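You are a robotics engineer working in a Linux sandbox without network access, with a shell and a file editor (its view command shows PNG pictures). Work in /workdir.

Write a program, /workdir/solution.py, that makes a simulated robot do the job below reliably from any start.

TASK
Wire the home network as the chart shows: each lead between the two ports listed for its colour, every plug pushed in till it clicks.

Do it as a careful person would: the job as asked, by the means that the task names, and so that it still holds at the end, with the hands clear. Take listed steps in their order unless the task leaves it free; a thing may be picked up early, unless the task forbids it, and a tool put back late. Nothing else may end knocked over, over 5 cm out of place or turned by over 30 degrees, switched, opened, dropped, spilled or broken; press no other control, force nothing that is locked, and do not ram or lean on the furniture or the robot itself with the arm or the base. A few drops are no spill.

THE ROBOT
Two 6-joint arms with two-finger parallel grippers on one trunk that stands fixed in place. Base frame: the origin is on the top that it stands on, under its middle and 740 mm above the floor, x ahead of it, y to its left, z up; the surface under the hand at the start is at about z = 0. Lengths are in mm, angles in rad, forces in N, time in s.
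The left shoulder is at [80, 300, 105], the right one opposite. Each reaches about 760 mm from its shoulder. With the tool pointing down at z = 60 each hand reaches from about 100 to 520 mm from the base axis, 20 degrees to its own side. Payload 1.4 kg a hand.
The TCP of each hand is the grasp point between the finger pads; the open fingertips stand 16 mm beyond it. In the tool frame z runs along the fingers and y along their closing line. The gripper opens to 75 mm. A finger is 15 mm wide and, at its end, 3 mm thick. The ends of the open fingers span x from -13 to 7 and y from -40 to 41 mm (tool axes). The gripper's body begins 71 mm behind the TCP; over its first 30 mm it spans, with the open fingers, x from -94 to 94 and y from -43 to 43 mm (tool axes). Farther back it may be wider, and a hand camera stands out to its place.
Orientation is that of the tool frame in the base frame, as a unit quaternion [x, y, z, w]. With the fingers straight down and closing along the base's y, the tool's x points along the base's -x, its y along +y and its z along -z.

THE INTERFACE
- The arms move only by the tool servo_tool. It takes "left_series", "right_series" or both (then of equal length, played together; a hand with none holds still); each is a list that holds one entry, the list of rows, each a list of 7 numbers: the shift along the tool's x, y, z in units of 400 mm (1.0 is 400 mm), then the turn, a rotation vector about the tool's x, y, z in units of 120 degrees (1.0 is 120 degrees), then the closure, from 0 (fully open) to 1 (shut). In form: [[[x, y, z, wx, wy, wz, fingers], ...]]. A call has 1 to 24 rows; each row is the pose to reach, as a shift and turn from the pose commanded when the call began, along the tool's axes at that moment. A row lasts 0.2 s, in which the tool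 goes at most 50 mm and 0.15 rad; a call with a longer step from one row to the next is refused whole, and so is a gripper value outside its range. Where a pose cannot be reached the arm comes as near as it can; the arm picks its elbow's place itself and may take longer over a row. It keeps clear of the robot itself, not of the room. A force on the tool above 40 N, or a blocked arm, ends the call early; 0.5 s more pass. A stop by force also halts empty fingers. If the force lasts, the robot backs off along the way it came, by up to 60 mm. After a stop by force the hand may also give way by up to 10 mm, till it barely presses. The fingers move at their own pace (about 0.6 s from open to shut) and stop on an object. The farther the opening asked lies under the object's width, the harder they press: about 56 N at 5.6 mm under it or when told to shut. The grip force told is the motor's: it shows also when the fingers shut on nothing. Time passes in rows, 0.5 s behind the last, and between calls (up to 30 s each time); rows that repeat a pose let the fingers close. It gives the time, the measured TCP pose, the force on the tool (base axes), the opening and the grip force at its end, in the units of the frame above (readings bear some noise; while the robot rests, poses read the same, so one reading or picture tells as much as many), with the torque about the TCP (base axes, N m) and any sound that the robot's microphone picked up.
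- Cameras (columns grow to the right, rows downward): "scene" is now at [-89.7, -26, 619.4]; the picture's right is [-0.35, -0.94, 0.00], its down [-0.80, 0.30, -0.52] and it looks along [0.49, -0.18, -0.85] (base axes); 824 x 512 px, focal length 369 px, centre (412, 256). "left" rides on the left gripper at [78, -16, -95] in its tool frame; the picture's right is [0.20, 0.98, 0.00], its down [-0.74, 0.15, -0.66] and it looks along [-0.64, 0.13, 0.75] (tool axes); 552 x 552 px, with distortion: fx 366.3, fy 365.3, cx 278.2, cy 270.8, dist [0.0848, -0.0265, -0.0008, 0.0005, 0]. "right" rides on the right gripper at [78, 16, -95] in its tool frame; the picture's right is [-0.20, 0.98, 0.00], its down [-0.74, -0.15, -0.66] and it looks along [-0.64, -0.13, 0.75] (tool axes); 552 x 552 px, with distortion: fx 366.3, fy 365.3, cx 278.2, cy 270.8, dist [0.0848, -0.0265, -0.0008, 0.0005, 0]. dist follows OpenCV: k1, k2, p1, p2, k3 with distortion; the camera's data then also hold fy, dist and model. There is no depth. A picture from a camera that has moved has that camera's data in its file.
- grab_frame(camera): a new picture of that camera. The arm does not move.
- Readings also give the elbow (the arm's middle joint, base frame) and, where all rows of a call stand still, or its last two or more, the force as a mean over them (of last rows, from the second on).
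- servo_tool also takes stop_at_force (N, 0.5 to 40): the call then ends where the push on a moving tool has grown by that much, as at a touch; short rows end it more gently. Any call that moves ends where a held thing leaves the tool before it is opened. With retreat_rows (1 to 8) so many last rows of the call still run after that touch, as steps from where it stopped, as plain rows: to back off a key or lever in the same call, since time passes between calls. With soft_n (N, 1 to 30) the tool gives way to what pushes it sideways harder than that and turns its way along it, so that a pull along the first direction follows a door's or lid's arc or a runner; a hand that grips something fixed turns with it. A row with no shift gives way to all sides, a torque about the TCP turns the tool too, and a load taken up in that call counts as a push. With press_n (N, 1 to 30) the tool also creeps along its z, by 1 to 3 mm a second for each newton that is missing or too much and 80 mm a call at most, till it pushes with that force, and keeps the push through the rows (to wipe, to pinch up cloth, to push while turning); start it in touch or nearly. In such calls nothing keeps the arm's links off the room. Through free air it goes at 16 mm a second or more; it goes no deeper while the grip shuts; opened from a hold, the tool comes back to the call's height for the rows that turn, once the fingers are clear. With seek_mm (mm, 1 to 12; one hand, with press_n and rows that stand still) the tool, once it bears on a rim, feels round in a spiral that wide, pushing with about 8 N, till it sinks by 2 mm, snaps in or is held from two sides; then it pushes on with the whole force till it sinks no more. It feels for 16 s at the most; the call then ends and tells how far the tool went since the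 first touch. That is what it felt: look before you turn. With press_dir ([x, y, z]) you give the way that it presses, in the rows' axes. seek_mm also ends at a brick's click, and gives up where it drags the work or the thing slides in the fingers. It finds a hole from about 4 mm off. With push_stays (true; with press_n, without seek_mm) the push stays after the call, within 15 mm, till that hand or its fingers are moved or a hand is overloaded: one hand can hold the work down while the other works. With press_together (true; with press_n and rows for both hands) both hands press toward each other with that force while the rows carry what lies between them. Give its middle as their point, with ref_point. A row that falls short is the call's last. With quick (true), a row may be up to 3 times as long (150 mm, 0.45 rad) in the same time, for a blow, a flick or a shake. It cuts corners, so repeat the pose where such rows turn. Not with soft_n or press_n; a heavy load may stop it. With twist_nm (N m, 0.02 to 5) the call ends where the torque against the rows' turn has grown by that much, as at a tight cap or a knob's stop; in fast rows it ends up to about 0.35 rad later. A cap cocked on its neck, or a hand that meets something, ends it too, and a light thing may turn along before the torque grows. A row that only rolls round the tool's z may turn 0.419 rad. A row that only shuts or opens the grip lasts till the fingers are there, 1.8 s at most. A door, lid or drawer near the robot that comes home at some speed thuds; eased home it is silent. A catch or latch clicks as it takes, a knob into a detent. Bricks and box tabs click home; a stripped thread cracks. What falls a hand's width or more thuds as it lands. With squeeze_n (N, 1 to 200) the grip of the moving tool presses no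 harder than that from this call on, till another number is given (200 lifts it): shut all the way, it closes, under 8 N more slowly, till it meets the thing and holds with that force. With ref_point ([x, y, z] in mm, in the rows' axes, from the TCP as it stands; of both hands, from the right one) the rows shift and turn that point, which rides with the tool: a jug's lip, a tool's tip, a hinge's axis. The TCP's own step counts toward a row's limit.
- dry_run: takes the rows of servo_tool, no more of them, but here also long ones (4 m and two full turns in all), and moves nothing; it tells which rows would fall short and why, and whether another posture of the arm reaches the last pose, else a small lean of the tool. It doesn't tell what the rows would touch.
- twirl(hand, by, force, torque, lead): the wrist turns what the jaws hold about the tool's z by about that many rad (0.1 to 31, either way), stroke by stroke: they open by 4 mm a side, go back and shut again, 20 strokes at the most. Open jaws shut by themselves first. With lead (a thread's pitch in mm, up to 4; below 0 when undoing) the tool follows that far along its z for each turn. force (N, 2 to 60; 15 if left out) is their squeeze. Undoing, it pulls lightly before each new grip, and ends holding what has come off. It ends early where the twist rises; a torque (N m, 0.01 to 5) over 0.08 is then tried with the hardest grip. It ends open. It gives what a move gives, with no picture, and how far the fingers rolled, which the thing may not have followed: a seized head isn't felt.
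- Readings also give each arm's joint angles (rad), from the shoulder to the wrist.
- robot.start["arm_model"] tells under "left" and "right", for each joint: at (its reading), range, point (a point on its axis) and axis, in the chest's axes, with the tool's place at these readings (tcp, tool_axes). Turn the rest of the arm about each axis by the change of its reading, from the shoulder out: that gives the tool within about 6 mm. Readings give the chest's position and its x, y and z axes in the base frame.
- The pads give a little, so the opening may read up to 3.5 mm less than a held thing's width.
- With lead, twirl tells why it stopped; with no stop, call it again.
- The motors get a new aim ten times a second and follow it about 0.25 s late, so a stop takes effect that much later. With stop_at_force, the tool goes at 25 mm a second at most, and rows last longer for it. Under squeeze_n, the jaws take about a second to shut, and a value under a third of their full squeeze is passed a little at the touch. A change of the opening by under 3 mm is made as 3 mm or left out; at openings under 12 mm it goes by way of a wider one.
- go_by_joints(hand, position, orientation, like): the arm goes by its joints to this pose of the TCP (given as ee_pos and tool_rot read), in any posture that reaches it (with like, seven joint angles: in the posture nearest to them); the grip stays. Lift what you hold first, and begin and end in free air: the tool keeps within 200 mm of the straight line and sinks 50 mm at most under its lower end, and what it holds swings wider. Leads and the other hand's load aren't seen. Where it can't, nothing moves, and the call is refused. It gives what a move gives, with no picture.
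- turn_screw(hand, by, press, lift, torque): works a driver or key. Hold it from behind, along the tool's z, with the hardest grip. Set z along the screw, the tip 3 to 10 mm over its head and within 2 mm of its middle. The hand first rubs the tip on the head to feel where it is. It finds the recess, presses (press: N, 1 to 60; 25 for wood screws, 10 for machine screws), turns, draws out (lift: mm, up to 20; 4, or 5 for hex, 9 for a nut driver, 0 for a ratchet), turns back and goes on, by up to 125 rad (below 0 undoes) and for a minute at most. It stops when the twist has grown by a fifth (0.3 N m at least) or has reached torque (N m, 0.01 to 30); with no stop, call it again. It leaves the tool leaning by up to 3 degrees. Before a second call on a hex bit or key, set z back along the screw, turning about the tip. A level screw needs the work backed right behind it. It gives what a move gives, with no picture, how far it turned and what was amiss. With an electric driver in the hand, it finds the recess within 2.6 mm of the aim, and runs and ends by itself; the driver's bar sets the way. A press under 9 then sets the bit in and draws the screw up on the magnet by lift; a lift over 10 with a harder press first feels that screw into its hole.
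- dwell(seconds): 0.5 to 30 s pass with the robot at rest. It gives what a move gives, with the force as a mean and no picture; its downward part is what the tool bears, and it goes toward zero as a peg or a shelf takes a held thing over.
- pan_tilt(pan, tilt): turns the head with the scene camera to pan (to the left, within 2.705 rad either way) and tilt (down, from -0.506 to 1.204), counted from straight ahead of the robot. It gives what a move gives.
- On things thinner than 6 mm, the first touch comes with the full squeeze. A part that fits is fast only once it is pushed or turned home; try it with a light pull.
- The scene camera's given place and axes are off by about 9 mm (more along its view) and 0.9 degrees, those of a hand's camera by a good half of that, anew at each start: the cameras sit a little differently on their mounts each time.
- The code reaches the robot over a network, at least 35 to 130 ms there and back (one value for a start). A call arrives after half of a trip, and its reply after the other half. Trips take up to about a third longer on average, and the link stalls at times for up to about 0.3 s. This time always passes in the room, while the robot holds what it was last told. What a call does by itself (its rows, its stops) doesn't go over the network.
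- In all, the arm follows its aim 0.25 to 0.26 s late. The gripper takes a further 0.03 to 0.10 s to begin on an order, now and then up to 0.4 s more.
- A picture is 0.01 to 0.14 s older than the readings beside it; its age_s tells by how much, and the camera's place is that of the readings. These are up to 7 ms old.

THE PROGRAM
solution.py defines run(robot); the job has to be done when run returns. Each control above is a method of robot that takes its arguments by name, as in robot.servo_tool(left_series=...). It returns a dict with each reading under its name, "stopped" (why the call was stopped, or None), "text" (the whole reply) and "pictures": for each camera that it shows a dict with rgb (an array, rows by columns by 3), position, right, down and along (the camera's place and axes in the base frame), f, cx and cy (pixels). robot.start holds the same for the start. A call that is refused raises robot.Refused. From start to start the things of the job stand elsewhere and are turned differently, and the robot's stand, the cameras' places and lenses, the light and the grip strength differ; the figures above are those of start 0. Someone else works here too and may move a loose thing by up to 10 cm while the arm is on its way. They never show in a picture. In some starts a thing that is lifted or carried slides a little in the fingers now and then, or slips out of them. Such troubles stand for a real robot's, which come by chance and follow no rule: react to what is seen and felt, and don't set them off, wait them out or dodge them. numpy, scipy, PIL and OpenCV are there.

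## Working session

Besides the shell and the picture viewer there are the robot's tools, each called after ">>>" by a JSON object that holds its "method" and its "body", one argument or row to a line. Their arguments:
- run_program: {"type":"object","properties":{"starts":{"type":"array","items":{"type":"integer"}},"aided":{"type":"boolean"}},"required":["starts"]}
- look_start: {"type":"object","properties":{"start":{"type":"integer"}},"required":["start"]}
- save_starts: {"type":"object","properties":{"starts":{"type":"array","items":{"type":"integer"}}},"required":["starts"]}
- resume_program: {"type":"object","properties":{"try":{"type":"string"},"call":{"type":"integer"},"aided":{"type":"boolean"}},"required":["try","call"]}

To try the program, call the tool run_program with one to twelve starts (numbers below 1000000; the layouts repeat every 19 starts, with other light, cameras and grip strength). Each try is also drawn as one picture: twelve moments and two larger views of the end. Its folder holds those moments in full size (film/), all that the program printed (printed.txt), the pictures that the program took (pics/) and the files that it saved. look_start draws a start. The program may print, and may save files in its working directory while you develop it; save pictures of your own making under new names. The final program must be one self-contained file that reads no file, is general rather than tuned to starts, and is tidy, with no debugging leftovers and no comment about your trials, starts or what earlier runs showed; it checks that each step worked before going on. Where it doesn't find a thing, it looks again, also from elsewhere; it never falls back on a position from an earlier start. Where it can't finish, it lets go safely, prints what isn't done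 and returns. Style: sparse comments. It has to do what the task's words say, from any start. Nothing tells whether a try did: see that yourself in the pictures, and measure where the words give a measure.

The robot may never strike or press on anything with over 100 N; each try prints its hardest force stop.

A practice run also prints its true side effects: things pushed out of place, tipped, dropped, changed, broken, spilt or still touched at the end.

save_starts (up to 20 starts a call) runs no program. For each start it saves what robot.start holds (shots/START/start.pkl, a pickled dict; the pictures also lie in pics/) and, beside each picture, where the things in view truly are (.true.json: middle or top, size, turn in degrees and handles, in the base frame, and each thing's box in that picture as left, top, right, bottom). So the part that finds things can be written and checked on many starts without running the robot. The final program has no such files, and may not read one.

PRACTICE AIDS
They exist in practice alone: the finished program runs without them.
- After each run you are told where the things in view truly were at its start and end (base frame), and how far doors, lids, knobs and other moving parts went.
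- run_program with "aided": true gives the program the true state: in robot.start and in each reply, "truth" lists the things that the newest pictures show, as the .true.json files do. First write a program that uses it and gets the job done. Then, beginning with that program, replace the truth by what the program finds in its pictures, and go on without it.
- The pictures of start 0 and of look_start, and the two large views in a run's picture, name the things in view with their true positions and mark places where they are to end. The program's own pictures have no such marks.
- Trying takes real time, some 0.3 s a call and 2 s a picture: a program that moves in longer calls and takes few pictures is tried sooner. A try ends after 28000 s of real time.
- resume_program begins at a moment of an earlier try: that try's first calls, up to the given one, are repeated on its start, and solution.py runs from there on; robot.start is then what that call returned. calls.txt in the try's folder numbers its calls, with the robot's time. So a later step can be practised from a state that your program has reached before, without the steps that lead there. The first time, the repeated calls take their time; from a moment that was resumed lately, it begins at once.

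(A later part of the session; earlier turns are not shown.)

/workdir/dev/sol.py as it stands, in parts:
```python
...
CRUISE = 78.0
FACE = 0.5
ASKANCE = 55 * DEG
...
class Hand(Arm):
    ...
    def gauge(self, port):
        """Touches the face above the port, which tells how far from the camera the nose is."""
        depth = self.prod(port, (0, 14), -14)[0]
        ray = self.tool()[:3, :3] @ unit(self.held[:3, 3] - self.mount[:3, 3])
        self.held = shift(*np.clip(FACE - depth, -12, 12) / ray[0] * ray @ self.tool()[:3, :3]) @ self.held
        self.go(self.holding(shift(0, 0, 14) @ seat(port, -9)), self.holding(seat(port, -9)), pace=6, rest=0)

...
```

>>> {"method": "run_program", "body": {
  "starts": [3,8,13,2,23]
}}

```text
start 3: the program crashed; ended at 1 s after 2 calls; force stops 0; side effects: none; picture: runs/038_start3/film.png
truly, at the start (base frame, mm): red patch lead middle [300.0, 239.0, 3.0]; red plug middle [397.0, 226.0, 6.0], turned -110.0 degrees; red plug middle [384.0, 188.0, 6.0], turned -110.0 degrees; yellow patch lead middle [298.0, 328.0, 3.0]; yellow plug middle [395.0, 312.0, 6.0], turned -111.0 degrees; yellow plug middle [380.0, 275.0, 6.0], turned -111.0 degrees; green patch lead middle [272.0, -71.0, 3.0]; green plug middle [380.0, -38.0, 6.0], turned -83.0 degrees; green plug middle [385.0, -78.0, 6.0], turned -83.0 degrees; orange patch lead middle [337.0, 143.0, 4.0]; orange plug middle [447.0, 154.0, 7.0], turned 102.0 degrees; orange plug middle [443.0, 126.0, 6.0], turned 73.0 degrees; blue patch lead middle [349.0, 57.0, 3.0]; blue plug middle [457.0, 35.0, 6.0], turned -111.0 degrees; blue plug middle [452.0, 10.0, 6.0], turned -107.0 degrees; pink patch lead middle [213.0, -183.0, 3.0]
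truly, at the end (base frame, mm): red patch lead middle [300.0, 239.0, 3.0]; red plug middle [397.0, 226.0, 6.0], turned -110.0 degrees; red plug middle [384.0, 188.0, 6.0], turned -110.0 degrees; yellow patch lead middle [298.0, 328.0, 3.0]; yellow plug middle [395.0, 312.0, 6.0], turned -111.0 degrees; yellow plug middle [380.0, 275.0, 6.0], turned -111.0 degrees; green patch lead middle [272.0, -71.0, 3.0]; green plug middle [380.0, -38.0, 6.0], turned -83.0 degrees; green plug middle [385.0, -78.0, 6.0], turned -83.0 degrees; orange patch lead middle [337.0, 143.0, 4.0]; orange plug middle [447.0, 154.0, 7.0], turned 102.0 degrees; orange plug middle [443.0, 126.0, 6.0], turned 73.0 degrees; blue patch lead middle [349.0, 57.0, 3.0]; blue plug middle [457.0, 35.0, 6.0], turned -111.0 degrees; blue plug middle [452.0, 10.0, 6.0], turned -107.0 degrees; pink patch lead middle [213.0, -183.0, 3.0]
Traceback (most recent call last):
  File "/workdir/dev/x38.py", line 74, in run
    har.main(robot,act,limit=900)
    ~~~~~~~~^^^^^^^^^^^^^^^^^^^^^
  File "/workdir/dev/har.py", line 76, in main
    job=Job(robot)
  File "/workdir/dev/sol.py", line 1633, in __init__
    self.head = find_row(view, guesses, (160, 15), 12)[0]
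                ~~~~~~~~^^^^^^^^^^^^^^^^^^^^^^^^^^^^^^
  File "/workdir/dev/sol.py", line 351, in find_row
    else [2, 2, 2, 1.5, 1.5])[0] for T in search_row(view, guesses, reach)[:tries]]
                                          ~~~~~~~~~~^^^^^^^^^^^^^^^^^^^^^^
  File "/workdir/dev/sol.py", line 320, in search_row
    score = cv2.matchTemplate(face_features(sample(view.rgb, uv)) * valid[..., None], FACE, cv2.TM_CCORR)
cv2.error: OpenCV(4.12.0) /io/opencv/modules/imgproc/src/templmatch.cpp:1168: error: (-215:Assertion failed) (depth == CV_8U || depth == CV_32F) && type == _templ.type() && _img.dims() <= 2 in function 'matchTemplate'

start 8: the program crashed; ended at 1 s after 2 calls; force stops 0; side effects: none; picture: runs/038_start8/film.png
truly, at the start (base frame, mm): red patch lead middle [339.0, 275.0, 3.0]; red plug middle [435.0, 295.0, 6.0], turned -90.0 degrees; red plug middle [435.0, 255.0, 6.0], turned -90.0 degrees; yellow patch lead middle [366.0, 334.0, 3.0]; yellow plug middle [456.0, 373.0, 6.0], turned -79.0 degrees; yellow plug middle [464.0, 334.0, 6.0], turned -79.0 degrees; green patch lead middle [274.0, 51.0, 6.0]; green plug middle [378.0, 14.0, 6.0], turned -121.0 degrees; green plug middle [362.0, -23.0, 6.0], turned -121.0 degrees; orange patch lead middle [299.0, 117.0, 15.0]; orange plug middle [386.0, 187.0, 8.0], turned -141.0 degrees; orange plug middle [400.0, 161.0, 7.0], turned -154.0 degrees; blue patch lead middle [352.0, 104.0, 3.0]; blue plug middle [461.0, 76.0, 6.0], turned -114.0 degrees; blue plug middle [444.0, 40.0, 6.0], turned -114.0 degrees; pink patch lead middle [335.0, -270.0, 5.0]
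truly, at the end (base frame, mm): red patch lead middle [339.0, 275.0, 3.0]; red plug middle [435.0, 295.0, 6.0], turned -90.0 degrees; red plug middle [435.0, 255.0, 6.0], turned -90.0 degrees; yellow patch lead middle [366.0, 334.0, 3.0]; yellow plug middle [456.0, 373.0, 6.0], turned -79.0 degrees; yellow plug middle [464.0, 334.0, 6.0], turned -79.0 degrees; green patch lead middle [274.0, 51.0, 6.0]; green plug middle [378.0, 14.0, 6.0], turned -121.0 degrees; green plug middle [362.0, -23.0, 6.0], turned -121.0 degrees; orange patch lead middle [299.0, 117.0, 15.0]; orange plug middle [386.0, 187.0, 8.0], turned -141.0 degrees; orange plug middle [400.0, 161.0, 7.0], turned -154.0 degrees; blue patch lead middle [352.0, 104.0, 3.0]; blue plug middle [461.0, 76.0, 6.0], turned -114.0 degrees; blue plug middle [444.0, 40.0, 6.0], turned -114.0 degrees; pink patch lead middle [335.0, -270.0, 5.0]
Traceback (most recent call last):
  File "/workdir/dev/x38.py", line 74, in run
    har.main(robot,act,limit=900)
    ~~~~~~~~^^^^^^^^^^^^^^^^^^^^^
  File "/workdir/dev/har.py", line 76, in main
    job=Job(robot)
  File "/workdir/dev/sol.py", line 1633, in __init__
    self.head = find_row(view, guesses, (160, 15), 12)[0]
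                ~~~~~~~~^^^^^^^^^^^^^^^^^^^^^^^^^^^^^^
  File "/workdir/dev/sol.py", line 351, in find_row
    else [2, 2, 2, 1.5, 1.5])[0] for T in search_row(view, guesses, reach)[:tries]]
                                          ~~~~~~~~~~^^^^^^^^^^^^^^^^^^^^^^
  File "/workdir/dev/sol.py", line 320, in search_row
    score = cv2.matchTemplate(face_features(sample(view.rgb, uv)) * valid[..., None], FACE, cv2.TM_CCORR)
cv2.error: OpenCV(4.12.0) /io/opencv/modules/imgproc/src/templmatch.cpp:1168: error: (-215:Assertion failed) (depth == CV_8U || depth == CV_32F) && type == _templ.type() && _img.dims() <= 2 in function 'matchTemplate'

start 13: the program crashed; ended at 1 s after 2 calls; force stops 0; side effects: none; picture: runs/038_start13/film.png
truly, at the start (base frame, mm): red patch lead middle [295.0, 224.0, 20.0]; red plug middle [392.0, 219.0, 9.0], turned 177.0 degrees; red plug middle [378.0, 180.0, 7.0], turned -152.0 degrees; yellow patch lead middle [317.0, 263.0, 3.0]; yellow plug middle [397.0, 319.0, 6.0], turned -68.0 degrees; yellow plug middle [413.0, 282.0, 6.0], turned -67.0 degrees; green patch lead middle [228.0, -40.0, 4.0]; green plug middle [341.0, -24.0, 6.0], turned -89.0 degrees; green plug middle [337.0, -53.0, 6.0], turned -86.0 degrees; orange patch lead middle [241.0, 129.0, 3.0]; orange plug middle [352.0, 152.0, 6.0], turned -89.0 degrees; orange plug middle [353.0, 112.0, 6.0], turned -89.0 degrees; blue patch lead middle [290.0, 9.0, 3.0]; blue plug middle [387.0, 56.0, 6.0], turned -64.0 degrees; blue plug middle [405.0, 20.0, 6.0], turned -64.0 degrees; pink patch lead middle [304.0, -180.0, 3.0]
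truly, at the end (base frame, mm): red patch lead middle [295.0, 224.0, 20.0]; red plug middle [392.0, 219.0, 9.0], turned 177.0 degrees; red plug middle [378.0, 180.0, 7.0], turned -152.0 degrees; yellow patch lead middle [317.0, 263.0, 3.0]; yellow plug middle [397.0, 319.0, 6.0], turned -68.0 degrees; yellow plug middle [413.0, 282.0, 6.0], turned -67.0 degrees; green patch lead middle [228.0, -40.0, 4.0]; green plug middle [341.0, -24.0, 6.0], turned -89.0 degrees; green plug middle [337.0, -53.0, 6.0], turned -86.0 degrees; orange patch lead middle [241.0, 129.0, 3.0]; orange plug middle [352.0, 152.0, 6.0], turned -89.0 degrees; orange plug middle [353.0, 112.0, 6.0], turned -89.0 degrees; blue patch lead middle [290.0, 9.0, 3.0]; blue plug middle [387.0, 56.0, 6.0], turned -64.0 degrees; blue plug middle [405.0, 20.0, 6.0], turned -64.0 degrees; pink patch lead middle [304.0, -180.0, 3.0]
Traceback (most recent call last):
  File "/workdir/dev/x38.py", line 74, in run
    har.main(robot,act,limit=900)
    ~~~~~~~~^^^^^^^^^^^^^^^^^^^^^
  File "/workdir/dev/har.py", line 76, in main
    job=Job(robot)
  File "/workdir/dev/sol.py", line 1633, in __init__
    self.head = find_row(view, guesses, (160, 15), 12)[0]
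                ~~~~~~~~^^^^^^^^^^^^^^^^^^^^^^^^^^^^^^
  File "/workdir/dev/sol.py", line 351, in find_row
    else [2, 2, 2, 1.5, 1.5])[0] for T in search_row(view, guesses, reach)[:tries]]
                                          ~~~~~~~~~~^^^^^^^^^^^^^^^^^^^^^^
  File "/workdir/dev/sol.py", line 320, in search_row
    score = cv2.matchTemplate(face_features(sample(view.rgb, uv)) * valid[..., None], FACE, cv2.TM_CCORR)
cv2.error: OpenCV(4.12.0) /io/opencv/modules/imgproc/src/templmatch.cpp:1168: error: (-215:Assertion failed) (depth == CV_8U || depth == CV_32F) && type == _templ.type() && _img.dims() <= 2 in function 'matchTemplate'

start 2: the program crashed; ended at 1 s after 2 calls; force stops 0; side effects: none; picture: runs/038_start2/film.png
truly, at the start (base frame, mm): red patch lead middle [260.0, 237.0, 5.0]; red plug middle [348.0, 284.0, 6.0], turned -73.0 degrees; red plug middle [357.0, 244.0, 6.0], turned -74.0 degrees; yellow patch lead middle [190.0, 345.0, 3.0]; yellow plug middle [288.0, 353.0, 6.0], turned -97.0 degrees; yellow plug middle [283.0, 313.0, 6.0], turned -97.0 degrees; green patch lead middle [214.0, 1.0, 3.0]; green plug middle [323.0, 31.0, 6.0], turned -86.0 degrees; green plug middle [325.0, -15.0, 6.0], turned -87.0 degrees; orange patch lead middle [246.0, 184.0, 5.0]; orange plug middle [356.0, 201.0, 6.0], turned -92.0 degrees; orange plug middle [358.0, 160.0, 6.0], turned -91.0 degrees; blue patch lead middle [290.0, 38.0, 4.0]; blue plug middle [408.0, 34.0, 6.0], turned -100.0 degrees; blue plug middle [387.0, -11.0, 6.0], turned -102.0 degrees; pink patch lead middle [200.0, -230.0, 3.0]
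truly, at the end (base frame, mm): red patch lead middle [260.0, 237.0, 5.0]; red plug middle [348.0, 284.0, 6.0], turned -73.0 degrees; red plug middle [357.0, 244.0, 6.0], turned -74.0 degrees; yellow patch lead middle [190.0, 345.0, 3.0]; yellow plug middle [288.0, 353.0, 6.0], turned -97.0 degrees; yellow plug middle [283.0, 313.0, 6.0], turned -97.0 degrees; green patch lead middle [214.0, 1.0, 3.0]; green plug middle [323.0, 31.0, 6.0], turned -86.0 degrees; green plug middle [325.0, -15.0, 6.0], turned -87.0 degrees; orange patch lead middle [246.0, 184.0, 5.0]; orange plug middle [356.0, 201.0, 6.0], turned -92.0 degrees; orange plug middle [358.0, 160.0, 6.0], turned -91.0 degrees; blue patch lead middle [290.0, 38.0, 4.0]; blue plug middle [408.0, 34.0, 6.0], turned -100.0 degrees; blue plug middle [387.0, -11.0, 6.0], turned -102.0 degrees; pink patch lead middle [200.0, -230.0, 3.0]
Traceback (most recent call last):
  File "/workdir/dev/x38.py", line 74, in run
    har.main(robot,act,limit=900)
    ~~~~~~~~^^^^^^^^^^^^^^^^^^^^^
  File "/workdir/dev/har.py", line 76, in main
    job=Job(robot)
  File "/workdir/dev/sol.py", line 1633, in __init__
    self.head = find_row(view, guesses, (160, 15), 12)[0]
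                ~~~~~~~~^^^^^^^^^^^^^^^^^^^^^^^^^^^^^^
  File "/workdir/dev/sol.py", line 351, in find_row
    else [2, 2, 2, 1.5, 1.5])[0] for T in search_row(view, guesses, reach)[:tries]]
                                          ~~~~~~~~~~^^^^^^^^^^^^^^^^^^^^^^
  File "/workdir/dev/sol.py", line 320, in search_row
    score = cv2.matchTemplate(face_features(sample(view.rgb, uv)) * valid[..., None], FACE, cv2.TM_CCORR)
cv2.error: OpenCV(4.12.0) /io/opencv/modules/imgproc/src/templmatch.cpp:1168: error: (-215:Assertion failed) (depth == CV_8U || depth == CV_32F) && type == _templ.type() && _img.dims() <= 2 in function 'matchTemplate'

start 23: the program crashed; ended at 1 s after 2 calls; force stops 0; side effects: none; picture: runs/038_start23/film.png
truly, at the start (base frame, mm): red patch lead middle [186.0, 360.0, 3.0]; red plug middle [283.0, 345.0, 6.0], turned -111.0 degrees; red plug middle [269.0, 308.0, 6.0], turned -111.0 degrees; yellow patch lead middle [278.0, 477.0, 5.0]; yellow plug middle [363.0, 444.0, 6.0], turned -123.0 degrees; yellow plug middle [341.0, 411.0, 6.0], turned -123.0 degrees; green patch lead middle [182.0, 17.0, 3.0]; green plug middle [274.0, 82.0, 6.0], turned -65.0 degrees; green plug middle [291.0, 46.0, 6.0], turned -65.0 degrees; orange patch lead middle [237.0, 214.0, 3.0]; orange plug middle [344.0, 250.0, 6.0], turned -82.0 degrees; orange plug middle [350.0, 211.0, 6.0], turned -82.0 degrees; blue patch lead middle [231.0, 145.0, 3.0]; blue plug middle [339.0, 175.0, 6.0], turned -85.0 degrees; blue plug middle [343.0, 135.0, 6.0], turned -85.0 degrees; pink patch lead middle [242.0, -160.0, 3.0]
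truly, at the end (base frame, mm): red patch lead middle [186.0, 360.0, 3.0]; red plug middle [283.0, 345.0, 6.0], turned -111.0 degrees; red plug middle [269.0, 308.0, 6.0], turned -111.0 degrees; yellow patch lead middle [278.0, 477.0, 5.0]; yellow plug middle [363.0, 444.0, 6.0], turned -123.0 degrees; yellow plug middle [341.0, 411.0, 6.0], turned -123.0 degrees; green patch lead middle [182.0, 17.0, 3.0]; green plug middle [274.0, 82.0, 6.0], turned -65.0 degrees; green plug middle [291.0, 46.0, 6.0], turned -65.0 degrees; orange patch lead middle [237.0, 214.0, 3.0]; orange plug middle [344.0, 250.0, 6.0], turned -82.0 degrees; orange plug middle [350.0, 211.0, 6.0], turned -82.0 degrees; blue patch lead middle [231.0, 145.0, 3.0]; blue plug middle [339.0, 175.0, 6.0], turned -85.0 degrees; blue plug middle [343.0, 135.0, 6.0], turned -85.0 degrees; pink patch lead middle [242.0, -160.0, 3.0]
Traceback (most recent call last):
  File "/workdir/dev/x38.py", line 74, in run
    har.main(robot,act,limit=900)
    ~~~~~~~~^^^^^^^^^^^^^^^^^^^^^
  File "/workdir/dev/har.py", line 76, in main
    job=Job(robot)
  File "/workdir/dev/sol.py", line 1633, in __init__
    self.head = find_row(view, guesses, (160, 15), 12)[0]
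                ~~~~~~~~^^^^^^^^^^^^^^^^^^^^^^^^^^^^^^
  File "/workdir/dev/sol.py", line 351, in find_row
    else [2, 2, 2, 1.5, 1.5])[0] for T in search_row(view, guesses, reach)[:tries]]
                                          ~~~~~~~~~~^^^^^^^^^^^^^^^^^^^^^^
  File "/workdir/dev/sol.py", line 320, in search_row
    score = cv2.matchTemplate(face_features(sample(view.rgb, uv)) * valid[..., None], FACE, cv2.TM_CCORR)
cv2.error: OpenCV(4.12.0) /io/opencv/modules/imgproc/src/templmatch.cpp:1168: error: (-215:Assertion failed) (depth == CV_8U || depth == CV_32F) && type == _templ.type() && _img.dims() <= 2 in function 'matchTemplate'
```

```bash
cd /workdir; sed -i 's/^FACE = 0.5/TOUCH = 0.5/; s/np.clip(FACE - depth/np.clip(TOUCH - depth/' src/g_hand.py
cat > dev/lint.py <<'EOF'
import ast,builtins,collections,re
src=open('/workdir/dev/sol.py').read();t=ast.parse(src);top=[]
for n in t.body:
    if isinstance(n,(ast.FunctionDef,ast.ClassDef)): top.append(n.name)
    elif isinstance(n,ast.Assign): top+=[x.id for g in n.targets for x in ast.walk(g) if isinstance(x,ast.Name)]
    elif isinstance(n,(ast.Import,ast.ImportFrom)): top+=[a.asname or a.name for a in n.names]
d=[k for k,v in collections.Counter(top).items() if v>1]
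if d: print('DUPLICATE',d)
def scope(f,outer):
    loc=set(outer)
    for x in ast.walk(f):
        if isinstance(x,ast.Name) and not isinstance(x.ctx,ast.Load): loc.add(x.id)
        elif isinstance(x,ast.arg): loc.add(x.arg)
        elif isinstance(x,ast.FunctionDef) and x is not f: loc.add(x.name)
        elif isinstance(x,ast.ExceptHandler) and x.name: loc.add(x.name)
    used={x.id for x in ast.walk(f) if isinstance(x,ast.Name) and isinstance(x.ctx,ast.Load)}
    if used-loc: print('UNDEFINED',f.name,used-loc)
    un={x.id for x in ast.walk(f) if isinstance(x,ast.Name)}-used-{'_'}
    if un: print('unused local',f.name,un)
    sh={x.id for x in ast.walk(f) if isinstance(x,ast.Name) and not isinstance(x.ctx,ast.Load)}|{x.arg for x in ast.walk(f) if isinstance(x,ast.arg)}
    called={x.func.id for x in ast.walk(f) if isinstance(x,ast.Call) and isinstance(x.func,ast.Name)}
    if sh&called&set(top): print('SHADOWED CALL',f.name,sh&called&set(top))
G=set(top)|set(dir(builtins));meths=[]
for n in t.body:
    for f in ([n] if isinstance(n,ast.FunctionDef) else [m for m in n.body if isinstance(m,ast.FunctionDef)] if isinstance(n,ast.ClassDef) else []):
        scope(f,G)
        if f is not n: meths.append(f.name)
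un=[k for k in top+meths if len(re.findall(r'\b'+k+r'\b',src))<2 and k[0]!='_']
if un: print('unused',un)
stored={x.attr for x in ast.walk(t) if isinstance(x,ast.Attribute) and not isinstance(x.ctx,ast.Load)}|set(meths)|{x.id for n in t.body if isinstance(n,ast.ClassDef) for a in n.body if isinstance(a,ast.Assign) for x in ast.walk(a) if isinstance(x,ast.Name)}
bad={x.attr for x in ast.walk(t) if isinstance(x,ast.Attribute) and isinstance(x.value,ast.Name) and x.value.id in('self','hand','view','around','seen') and x.attr not in stored}
if bad-{'sum','mean'}: print('NO SUCH ATTR',bad)
long=[i+1 for i,l in enumerate(src.split('\n')) if len(l)>130]
if long: print('long lines',long)
EOF
echo 'cd /workdir; cat src/*.py > dev/sol.py; python3 dev/lint.py' > dev/build.sh; sh dev/build.sh
```

```text
unused local face_template {'height'}
unused ['lead_maps', 'trace', 'pinch']
long lines [1441]
```

>>> {"method": "run_program", "body": {
  "starts": [3,8,13,2,23]
}}

```text
start 3: the program crashed; ended at 119 s after 60 calls; force stops 0; side effects: net orange lead is still touched; picture: runs/039_start3/film.png
truly, at the start (base frame, mm): red patch lead middle [300.0, 239.0, 3.0]; red plug middle [397.0, 226.0, 6.0], turned -110.0 degrees; red plug middle [384.0, 188.0, 6.0], turned -110.0 degrees; yellow patch lead middle [298.0, 328.0, 3.0]; yellow plug middle [395.0, 312.0, 6.0], turned -111.0 degrees; yellow plug middle [380.0, 275.0, 6.0], turned -111.0 degrees; green patch lead middle [272.0, -71.0, 3.0]; green plug middle [380.0, -38.0, 6.0], turned -83.0 degrees; green plug middle [385.0, -78.0, 6.0], turned -83.0 degrees; orange patch lead middle [337.0, 143.0, 4.0]; orange plug middle [447.0, 154.0, 7.0], turned 102.0 degrees; orange plug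 middle [443.0, 126.0, 6.0], turned 73.0 degrees; blue patch lead middle [349.0, 57.0, 3.0]; blue plug middle [457.0, 35.0, 6.0], turned -111.0 degrees; blue plug middle [452.0, 10.0, 6.0], turned -107.0 degrees; pink patch lead middle [213.0, -183.0, 3.0]
truly, at the end (base frame, mm): red patch lead middle [300.0, 239.0, 3.0]; red plug middle [397.0, 226.0, 6.0], turned -110.0 degrees; red plug middle [384.0, 188.0, 6.0], turned -110.0 degrees; yellow patch lead middle [298.0, 328.0, 3.0]; yellow plug middle [395.0, 312.0, 6.0], turned -111.0 degrees; yellow plug middle [380.0, 275.0, 6.0], turned -111.0 degrees; green patch lead middle [272.0, -71.0, 3.0]; green plug middle [380.0, -38.0, 6.0], turned -83.0 degrees; green plug middle [385.0, -78.0, 6.0], turned -83.0 degrees; orange patch lead middle [332.0, 140.0, 4.0]; blue patch lead middle [349.0, 57.0, 3.0]; blue plug middle [457.0, 35.0, 6.0], turned -111.0 degrees; blue plug middle [452.0, 10.0, 6.0], turned -107.0 degrees; pink patch lead middle [213.0, -183.0, 3.0]; pink plug middle [326.0, -179.0, 6.0], turned -98.0 degrees; pink plug middle [320.0, -218.0, 6.0], turned -98.0 degrees
row at [495.55  40.75]
plugged 0 failures {} cpu 37 clock 119
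Traceback (most recent call last):
  File "/workdir/dev/x38.py", line 74, in run
    har.main(robot,act,limit=900)
    ~~~~~~~~^^^^^^^^^^^^^^^^^^^^^
  File "/workdir/dev/har.py", line 77, in main
    try: (act or Job.run)(job)
         ~~~~~~~~~~~~~~~~^^^^^
  File "/workdir/dev/x38.py", line 71, in act
    if o[0]>475: actA('orange',(0,1,1))(job)
                 ~~~~~~~~~~~~~~~~~~~~~~^^^^^
  File "/workdir/dev/x38.py", line 47, in act
    with job.attempt(colour): rehang(job,colour,flip)
                              ~~~~~~^^^^^^^^^^^^^^^^^
  File "/workdir/dev/x38.py", line 28, in rehang
    far=next(p for p in spots if h.reaches(hand_pose((*p,top),yaw)));far=np.array(far,float);say('hang at',short(far))
StopIteration

start 8: the program crashed; ended at 99 s after 51 calls; force stops 0; side effects: none; picture: runs/039_start8/film.png
truly, at the start (base frame, mm): red patch lead middle [339.0, 275.0, 3.0]; red plug middle [435.0, 295.0, 6.0], turned -90.0 degrees; red plug middle [435.0, 255.0, 6.0], turned -90.0 degrees; yellow patch lead middle [366.0, 334.0, 3.0]; yellow plug middle [456.0, 373.0, 6.0], turned -79.0 degrees; yellow plug middle [464.0, 334.0, 6.0], turned -79.0 degrees; green patch lead middle [274.0, 51.0, 6.0]; green plug middle [378.0, 14.0, 6.0], turned -121.0 degrees; green plug middle [362.0, -23.0, 6.0], turned -121.0 degrees; orange patch lead middle [299.0, 117.0, 15.0]; orange plug middle [386.0, 187.0, 8.0], turned -141.0 degrees; orange plug middle [400.0, 161.0, 7.0], turned -154.0 degrees; blue patch lead middle [352.0, 104.0, 3.0]; blue plug middle [461.0, 76.0, 6.0], turned -114.0 degrees; blue plug middle [444.0, 40.0, 6.0], turned -114.0 degrees; pink patch lead middle [335.0, -270.0, 5.0]
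truly, at the end (base frame, mm): red patch lead middle [339.0, 275.0, 3.0]; red plug middle [435.0, 295.0, 6.0], turned -90.0 degrees; red plug middle [435.0, 255.0, 6.0], turned -90.0 degrees; yellow patch lead middle [366.0, 334.0, 3.0]; yellow plug middle [456.0, 373.0, 6.0], turned -79.0 degrees; yellow plug middle [464.0, 334.0, 6.0], turned -79.0 degrees; green patch lead middle [274.0, 51.0, 6.0]; green plug middle [378.0, 14.0, 6.0], turned -121.0 degrees; green plug middle [362.0, -23.0, 6.0], turned -121.0 degrees; orange patch lead middle [299.0, 118.0, 16.0]; orange plug middle [386.0, 187.0, 8.0], turned -142.0 degrees; orange plug middle [400.0, 161.0, 7.0], turned -155.0 degrees; blue patch lead middle [352.0, 104.0, 3.0]; blue plug middle [461.0, 76.0, 6.0], turned -114.0 degrees; blue plug middle [444.0, 40.0, 6.0], turned -114.0 degrees; pink patch lead middle [335.0, -270.0, 5.0]
row at [507.12 111.26]
plugged 0 failures {} cpu 36 clock 94
Traceback (most recent call last):
  File "/workdir/dev/x38.py", line 74, in run
    har.main(robot,act,limit=900)
    ~~~~~~~~^^^^^^^^^^^^^^^^^^^^^
  File "/workdir/dev/har.py", line 77, in main
    try: (act or Job.run)(job)
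         ~~~~~~~~~~~~~~~~^^^^^
  File "/workdir/dev/x38.py", line 71, in act
    if o[0]>475: actA('orange',(0,1,1))(job)
                 ~~~~~~~~~~~~~~~~~~~~~~^^^^^
  File "/workdir/dev/x38.py", line 47, in act
    with job.attempt(colour): rehang(job,colour,flip)
                              ~~~~~~^^^^^^^^^^^^^^^^^
  File "/workdir/dev/x38.py", line 20, in rehang
    k=min(range(k0-5,k0+6),key=lambda k:np.linalg.norm(line[k+4]-line[k-4]))
  File "/workdir/dev/x38.py", line 20, in <lambda>
    k=min(range(k0-5,k0+6),key=lambda k:np.linalg.norm(line[k+4]-line[k-4]))
                                                       ~~~~^^^^^
IndexError: index 30 is out of bounds for axis 0 with size 30

start 13: the program ran to its end; ended at 329 s after 191 calls; force stops 0; side effects: none; picture: runs/039_start13/film.png
truly, at the start (base frame, mm): red patch lead middle [295.0, 224.0, 20.0]; red plug middle [392.0, 219.0, 9.0], turned 177.0 degrees; red plug middle [378.0, 180.0, 7.0], turned -152.0 degrees; yellow patch lead middle [317.0, 263.0, 3.0]; yellow plug middle [397.0, 319.0, 6.0], turned -68.0 degrees; yellow plug middle [413.0, 282.0, 6.0], turned -67.0 degrees; green patch lead middle [228.0, -40.0, 4.0]; green plug middle [341.0, -24.0, 6.0], turned -89.0 degrees; green plug middle [337.0, -53.0, 6.0], turned -86.0 degrees; orange patch lead middle [241.0, 129.0, 3.0]; orange plug middle [352.0, 152.0, 6.0], turned -89.0 degrees; orange plug middle [353.0, 112.0, 6.0], turned -89.0 degrees; blue patch lead middle [290.0, 9.0, 3.0]; blue plug middle [387.0, 56.0, 6.0], turned -64.0 degrees; blue plug middle [405.0, 20.0, 6.0], turned -64.0 degrees; pink patch lead middle [304.0, -180.0, 3.0]
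truly, at the end (base frame, mm): red patch lead middle [299.0, 333.0, 5.0]; red plug middle [352.0, 269.0, 8.0], turned -137.0 degrees; red plug middle [382.0, 265.0, 13.0], turned -131.0 degrees; yellow patch lead middle [319.0, 263.0, 3.0]; yellow plug middle [402.0, 320.0, 6.0], turned -66.0 degrees; yellow plug middle [415.0, 275.0, 7.0], turned -68.0 degrees; green patch lead middle [228.0, -40.0, 4.0]; green plug middle [341.0, -24.0, 6.0], turned -89.0 degrees; green plug middle [337.0, -53.0, 6.0], turned -86.0 degrees; orange patch lead middle [241.0, 129.0, 3.0]; orange plug middle [352.0, 152.0, 6.0], turned -89.0 degrees; orange plug middle [353.0, 112.0, 6.0], turned -89.0 degrees; blue patch lead middle [290.0, 9.0, 3.0]; blue plug middle [387.0, 56.0, 6.0], turned -64.0 degrees; blue plug middle [405.0, 20.0, 6.0], turned -64.0 degrees; pink patch lead middle [304.0, -180.0, 3.0]
row at [460.31  56.97]
plugged 0 failures {'red': 4} cpu 48 clock 323

start 2: the program ran to its end; ended at 651 s after 368 calls; force stops 0; side effects: none; picture: runs/039_start2/film.png
truly, at the start (base frame, mm): red patch lead middle [260.0, 237.0, 5.0]; red plug middle [348.0, 284.0, 6.0], turned -73.0 degrees; red plug middle [357.0, 244.0, 6.0], turned -74.0 degrees; yellow patch lead middle [190.0, 345.0, 3.0]; yellow plug middle [288.0, 353.0, 6.0], turned -97.0 degrees; yellow plug middle [283.0, 313.0, 6.0], turned -97.0 degrees; green patch lead middle [214.0, 1.0, 3.0]; green plug middle [323.0, 31.0, 6.0], turned -86.0 degrees; green plug middle [325.0, -15.0, 6.0], turned -87.0 degrees; orange patch lead middle [246.0, 184.0, 5.0]; orange plug middle [356.0, 201.0, 6.0], turned -92.0 degrees; orange plug middle [358.0, 160.0, 6.0],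 turned -91.0 degrees; blue patch lead middle [290.0, 38.0, 4.0]; blue plug middle [408.0, 34.0, 6.0], turned -100.0 degrees; blue plug middle [387.0, -11.0, 6.0], turned -102.0 degrees; pink patch lead middle [200.0, -230.0, 3.0]
truly, at the end (base frame, mm): red patch lead middle [333.0, 345.0, 21.0]; red plug middle [428.0, 382.0, 28.0], turned -89.0 degrees; red plug middle [428.0, 308.0, 28.0], turned -90.0 degrees; yellow patch lead middle [198.0, 345.0, 3.0]; yellow plug middle [290.0, 353.0, 6.0], turned -98.0 degrees; yellow plug middle [296.0, 337.0, 6.0], turned -86.0 degrees; green patch lead middle [219.0, -16.0, 3.0]; green plug middle [330.0, -29.0, 6.0], turned -104.0 degrees; green plug middle [326.0, -44.0, 6.0], turned -97.0 degrees; orange patch lead middle [288.0, 290.0, 9.0]; orange plug middle [373.0, 216.0, 6.0], turned -142.0 degrees; orange plug middle [338.0, 190.0, 6.0], turned -141.0 degrees; blue patch lead middle [338.0, -46.0, 20.0]; blue plug middle [428.0, 78.0, 28.0], turned -88.0 degrees; blue plug middle [428.0, -170.0, 28.0], turned -92.0 degrees; pink patch lead middle [202.0, -228.0, 3.0]
row at [429.37 107.96]
plugged 9 failures {'orange': 1} cpu 50 clock 644

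start 23: the program ran to its end; ended at 904 s after 511 calls; force stops 0; side effects: none; picture: runs/039_start23/film.png
truly, at the start (base frame, mm): red patch lead middle [186.0, 360.0, 3.0]; red plug middle [283.0, 345.0, 6.0], turned -111.0 degrees; red plug middle [269.0, 308.0, 6.0], turned -111.0 degrees; yellow patch lead middle [278.0, 477.0, 5.0]; yellow plug middle [363.0, 444.0, 6.0], turned -123.0 degrees; yellow plug middle [341.0, 411.0, 6.0], turned -123.0 degrees; green patch lead middle [182.0, 17.0, 3.0]; green plug middle [274.0, 82.0, 6.0], turned -65.0 degrees; green plug middle [291.0, 46.0, 6.0], turned -65.0 degrees; orange patch lead middle [237.0, 214.0, 3.0]; orange plug middle [344.0, 250.0, 6.0], turned -82.0 degrees; orange plug middle [350.0, 211.0, 6.0], turned -82.0 degrees; blue patch lead middle [231.0, 145.0, 3.0]; blue plug middle [339.0, 175.0, 6.0], turned -85.0 degrees; blue plug middle [343.0, 135.0, 6.0], turned -85.0 degrees; pink patch lead middle [242.0, -160.0, 3.0]
truly, at the end (base frame, mm): red patch lead middle [284.0, 394.0, 17.0]; red plug middle [378.0, 432.0, 28.0], turned -89.0 degrees; red plug middle [378.0, 358.0, 28.0], turned -90.0 degrees; yellow patch lead middle [278.0, 477.0, 5.0]; yellow plug middle [363.0, 444.0, 6.0], turned -123.0 degrees; yellow plug middle [341.0, 411.0, 6.0], turned -123.0 degrees; green patch lead middle [184.0, 16.0, 3.0]; green plug middle [281.0, 67.0, 6.0], turned -72.0 degrees; green plug middle [292.0, 46.0, 6.0], turned -66.0 degrees; orange patch lead middle [237.0, 215.0, 3.0]; orange plug middle [344.0, 248.0, 6.0], turned -82.0 degrees; orange plug middle [350.0, 211.0, 6.0], turned -82.0 degrees; blue patch lead middle [288.0, 4.0, 18.0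]; blue plug middle [377.0, 128.0, 28.0], turned -88.0 degrees; blue plug middle [378.0, -120.0, 28.0], turned -92.0 degrees; pink patch lead middle [256.0, -86.0, 3.0]
row at [383.67 148.5 ]
TIME LIMIT
plugged 8 failures {'orange': 3, 'purple': 1, 'black': 3} cpu 71 clock 904
```

```bash
cd /workdir; cut -c1-150 runs/039_start2/trace.txt | grep -v "latch_up\|locate\|landing\|overview" | head -190
```

```text
   3    4   align L -> None 
  65   31   align R -> None 
 148   73  shut L 4 -> None w 15.6 z 4.4
 151   73  JAM 15 w 13.4
 152   79  bear_down L 10 -> None w 13.8 z 1.7
 180   97  shut L 4 -> None w 15.8 z 6.6
 183   97  JAM -25 w 13.8
 184  104  bear_down L 10 -> None w 13.8 z 1.5
 216  122  shut L 4 -> None w 0.0 z 14.2
 219  122  JAM 32 w 0.0
 220  130  bear_down L 10 -> None w 0.0 z 1.6
 259  153  shut L 2 -> None w 12.1 z 9.2
 262  153  JAM -25 w 0.0
 263  160  bear_down L 6 -> None w 0.0 z 1.2
 290  178  shut L 8 -> None w 16.2 z 6.3
 291  180  play -> False STOP stopped in row 4 (left hand): the held thing left the tool; the commanded pose is now the measured one
 291  180  plug_end red False
 292  180     align L -> None 
 311  180   pick L red <-69.8 198.5 6.5 | 17 -1 0> (0.52,0.00) False
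 315  180    fingers -> (0,True,2.75,19.30,-0.27) 
 317  192    descend -> False LANDED
 319  196      align L -> None 
 326  203    shut L 4 -> None w 13.8 z 4.1
 327  205    bear_down L 10 -> None w 13.9 z 1.2
 329  208    shut L 20 -> None w 13.4 z 1.3
 332  208    refit L -> (<-70.1 199.7 6.3 | 17 -1 0>,0.96) held <33.1 -0.1 5.2 | 0 -1 0>
 332  208   pick -> 0 
 334  212   plug_in L modem LAN
 338  212    refit L -> (<-17.9 292.2 39.8 | 1 1 0>,0.83) held <33.2 -0.1 5.2 | 0 -1 0>
 341  212     offset L modem LAN -> [-0.52 0.77 12.12] 
 342  218    gauge L modem LAN -> None held <34.2 -0.0 4.8 | 0 -1 0>
 345  218    offset L modem LAN -> [2.12 0.45 0.00] 
 346  224    rock L modem LAN 12 4 2 0 -> True -229.0
 348  224    offset L modem LAN -> [8.07 -0.16 0.07] 
 349  229    rock L modem LAN 18 11.00 3 4 -> True -357.0 snap
 352  233  plug_end red False
 370  233   pick L red <-8.7 172.1 5.2 | -24 -0 1> (0.52,0.00) False
 374  233    fingers -> (0,True,0.00,24.80,5.46) 
 380  246    shut L 4 -> None w 13.4 z 2.7
 381  249    bear_down L 10 -> None w 13.8 z 0.8
 383  251    shut L 20 -> None w 13.4 z 0.9
 387  251    refit L -> (<-9.3 173.7 6.1 | -22 0 0>,0.67) held <35.6 -0.1 5.3 | -0 -0 -0>
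 387  251   pick -> 0 
 389  255   plug_in L firewall WAN
 393  255    refit L -> (<-15.3 215.9 41.3 | 0 -1 -0>,0.79) held <35.4 -0.1 5.3 | 0 -1 -0>
 396  255     offset L firewall WAN -> [-1.30 1.46 11.39] 
 397  262    gauge L firewall WAN -> None held <37.3 0.1 4.7 | 0 -1 -0>
 400  262    offset L firewall WAN -> [3.28 0.14 -0.48] 
 401  267    rock L firewall WAN 12 4 2 0 -> True -234.0
 403  267    offset L firewall WAN -> [8.60 -0.31 -0.38] 
 404  272    rock L firewall WAN 18 11.00 3 4 -> True -371.0 snap
 407  277  plug_end blue False
 425  283   pick R blue <-29.3 -111.1 6.3 | -12 -1 -1> (0.52,0.00) False
 427  289     align R -> None 
 431  289    fingers -> (0,True,0.00,24.80,5.46) 
 437  297    shut R 4 -> None w 13.4 z 5.7
 439  299    shut R 20 -> None w 12.9 z 5.7
 443  299    refit R -> (<-29.6 -109.6 5.8 | -13 -2 0>,0.78) held <36.2 0.2 -0.2 | -0 -2 0>
 443  299   pick -> 0 
 445  303   plug_in R panel D
 449  303    refit R -> (<-17.1 -265.9 41.7 | -0 -1 0>,0.86) held <35.9 -0.2 -0.4 | -0 -3 -0>
 452  303     offset R panel D -> [-3.08 0.97 12.87] 
 453  310    gauge R panel D -> None held <39.5 -0.6 -1.7 | -0 -3 -0>
 456  310    offset R panel D -> [3.73 0.45 0.30] 
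 457  316    rock R panel D 12 4 2 0 -> True -238.0
 459  316    offset R panel D -> [7.12 -0.41 1.55] 
 460  320    rock R panel D 18 11.00 3 4 -> True -375.0
 461  324    rock R panel D 24 11.00 3 7 -> True -423.0 snap
 464  329  plug_end blue False
 480  329   pick L blue <-18.2 -49.7 3.5 | 31 2 -0> (0.52,0.00) False
 484  329    fingers -> (0,True,0.00,24.80,5.46) 
 490  345    shut L 4 -> None w 13.4 z 5.6
 492  347    shut L 20 -> None w 13.3 z 5.6
 495  347    refit L -> (<-20.6 -50.4 5.0 | 29 3 -0>,0.79) held <32.2 0.3 -0.9 | 0 3 -0>
 495  347   pick -> 0 
 497  351   plug_in L switch 5
 502  351    refit L -> (<-16.0 -17.0 42.2 | -0 -0 -0>,0.64) held <32.4 0.2 -0.9 | 0 2 0>
 505  351     offset L switch 5 -> [-0.78 -1.61 13.96] 
 506  358    gauge L switch 5 -> None held <33.6 0.3 -1.4 | 0 2 0>
 509  358    offset L switch 5 -> [0.62 -2.38 0.47] 
 512  358    offset L switch 5 -> [3.65 0.08 0.72] 
 513  367    rock L switch 5 12 4 2 0 -> True -192.0
 515  367    offset L switch 5 -> [7.33 0.16 0.94] 
 516  371    rock L switch 5 18 11.00 3 4 -> True -309.0
 517  376    rock L switch 5 24 11.00 3 7 -> True -411.0 snap
 520  380  plug_end teal False
 534  380   pick R teal <-76.0 -459.4 5.4 | 3 -3 1> (0.52,0.00) True
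 538  380    fingers -> (0,True,0.00,24.80,5.46) 
 544  395    shut R 4 -> None w 13.4 z 4.5
 546  397    shut R 20 -> None w 13.3 z 4.5
 549  397    refit R -> (<-80.7 -460.7 6.6 | 2 -1 -1>,0.76) held <33.4 0.4 1.8 | -0 -1 0>
 549  397   pick -> 0 
 551  403   plug_in R switch 8
 555  403    refit R -> (<-15.7 -110.1 42.6 | 1 -1 -0>,0.73) held <33.4 0.1 2.0 | -0 -2 -0>
 558  403     offset R switch 8 -> [-5.70 -0.31 15.11] 
 559  410    gauge R switch 8 -> None held <39.7 -0.4 -0.2 | -0 -2 -0>
 562  410    offset R switch 8 -> [1.35 -0.54 2.77] 
 565  410    offset R switch 8 -> [2.92 -0.21 0.42] 
 566  419    rock R switch 8 12 4 2 0 -> True -188.0
 568  419    offset R switch 8 -> [7.52 -0.79 1.36] 
 569  424    rock R switch 8 18 11.00 3 4 -> True -300.0
 570  428    rock R switch 8 24 11.00 3 7 -> True -385.0 snap
 573  432  plug_end black False
 583  432   pick R black <-28.7 -356.4 3.9 | 10 1 4> (0.52,0.00) True
 587  432    fingers -> (0,False,0.00,26.80,5.46) 
 588  442    table -0.0 -> -0.1
 594  446    shut R 4 -> None w 15.5 z 0.4
 596  448    shut R 20 -> None w 15.1 z 0.4
 599  448    refit R -> (<-31.4 -360.3 4.8 | 4 -1 -0>,0.72) held <28.8 0.1 4.8 | -0 -1 0>
 599  448   pick -> 0 
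 601  452   plug_in R backup USB
 606  452    refit R -> (<-16.8 -466.2 40.7 | -0 0 1>,0.34) held <29.0 0.2 4.8 | -0 -1 0>
 609  452     offset R backup USB -> [-6.49 1.22 10.11] 
 610  459    gauge R backup USB -> None held <36.1 -0.4 2.3 | -0 -1 0>
 613  459    offset R backup USB -> [1.38 0.89 -1.29] 
 614  465    rock R backup USB 12 4 2 0 -> True -246.0
 616  465    offset R backup USB -> [4.79 0.07 -1.28] 
 617  470    rock R backup USB 18 6.10 3 4 -> True -364.0 snap
 620  474  plug_end black False
 634  474   pick R black <-5.6 -313.9 2.0 | 27 1 1> (0.52,0.00) True
 648  474    fingers -> (0,False,0.00,26.80,5.46) 
 649  484    descend -> False LANDED
 651  489    descend -> False LANDED
 653  493      align R -> None 
 655  497    descend -> False LANDED
 661  503    shut R 4 -> None w 0.0 z 17.3
 665  510    shut R 4 -> None w 0.0 z 8.8
 669  516    shut R 4 -> None w 15.6 z 5.7
 670  518    bear_down R 10 -> None w 15.5 z 3.4
 672  520    shut R 20 -> None w 15.0 z 3.5
 676  520    refit R -> (<-11.5 -313.0 9.9 | 29 -9 -1>,0.66) held <29.9 0.0 5.3 | 0 -7 0>
 676  520   pick -> 0 
 678  524   plug_in R server USB
 683  524    refit R -> (<-11.3 -395.8 33.6 | 0 10 0>,0.87) held <34.0 0.6 -2.1 | 1 3 0>
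 686  524     offset R server USB -> [-1.77 -0.49 9.88] 
 687  532    gauge R server USB -> None held <36.2 0.4 -3.0 | 1 3 0>
 690  532    offset R server USB -> [1.15 -0.50 -1.23] 
 691  538    rock R server USB 12 4 2 0 -> True -249.0
 693  538    offset R server USB -> [3.94 0.01 -0.25] 
 694  543    rock R server USB 18 6.10 3 4 -> True -380.0
 695  547    rock R server USB 24 6.10 3 7 -> True -436.0
 696  551    rock R server USB 24 6.10 3 11 -> True -440.0 snap
 699  556  plug_end purple False
 719  556   pick R purple <-60.6 -174.8 6.2 | -5 -2 0> (0.52,0.00) False
 723  556    fingers -> (0,False,0.00,24.80,5.46) 
 724  566    table -1.9 -> -0.8
 730  570    shut R 4 -> None w 13.8 z -0.3
 732  573    shut R 20 -> None w 13.4 z -0.3
 735  573    refit R -> (<-64.3 -173.4 5.8 | -5 -2 -0>,0.79) held <34.6 0.8 7.4 | 1 -2 -0>
 735  573   pick -> 0 
 737  577   plug_in R switch 7
 741  577    refit R -> (<-16.7 -79.3 43.3 | 0 -1 -0>,0.79) held <34.5 0.9 7.7 | 1 -3 -0>
 744  577     offset R switch 7 -> [-7.02 -0.85 14.89] 
 745  583    gauge R switch 7 -> None held <42.3 0.2 5.2 | 1 -3 -0>
 748  583    offset R switch 7 -> [1.30 -1.00 2.16] 
 751  583    offset R switch 7 -> [3.47 -0.06 0.84] 
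 752  592    rock R switch 7 12 4 2 0 -> True -180.0
 754  592    offset R switch 7 -> [6.89 -0.38 1.46] 
 755  597    rock R switch 7 18 11.00 3 4 -> True -279.0
 756  601    rock R switch 7 24 11.00 3 7 -> True -362.0 snap
 759  606  plug_end purple False
 775  606   pick R purple <-2.0 -240.0 6.1 | -22 -2 3> (0.52,0.00) False
 779  606    fingers -> (0,False,0.00,24.80,5.46) 
 780  617    table -0.6 -> -0.3
 786  621    shut R 4 -> None w 13.8 z 0.3
 788  623    shut R 20 -> None w 13.4 z 0.3
 791  623    refit R -> (<-4.4 -238.3 6.7 | -23 -1 0>,0.72) held <32.7 0.4 6.6 | 0 -1 -0>
 791  623   pick -> 0 
 793  627   plug_in R panel C
 797  627    refit R -> (<-14.4 -235.0 42.4 | 0 -1 -0>,0.77) held <32.6 0.3 6.5 | -0 -2 -0>
 800  627     offset R panel C -> [-3.44 0.59 12.06] 
 801  634    gauge R panel C -> None held <36.6 -0.0 5.2 | -0 -2 -0>
 804  634    offset R panel C -> [3.77 0.08 -0.29] 
 805  640    rock R panel C 12 4 2 0 -> True -209.0
 807  640    offset R panel C -> [9.40 0.09 -0.19] 
 808  644    rock R panel C 18 11.00 3 4 -> True -329.0 snap
```

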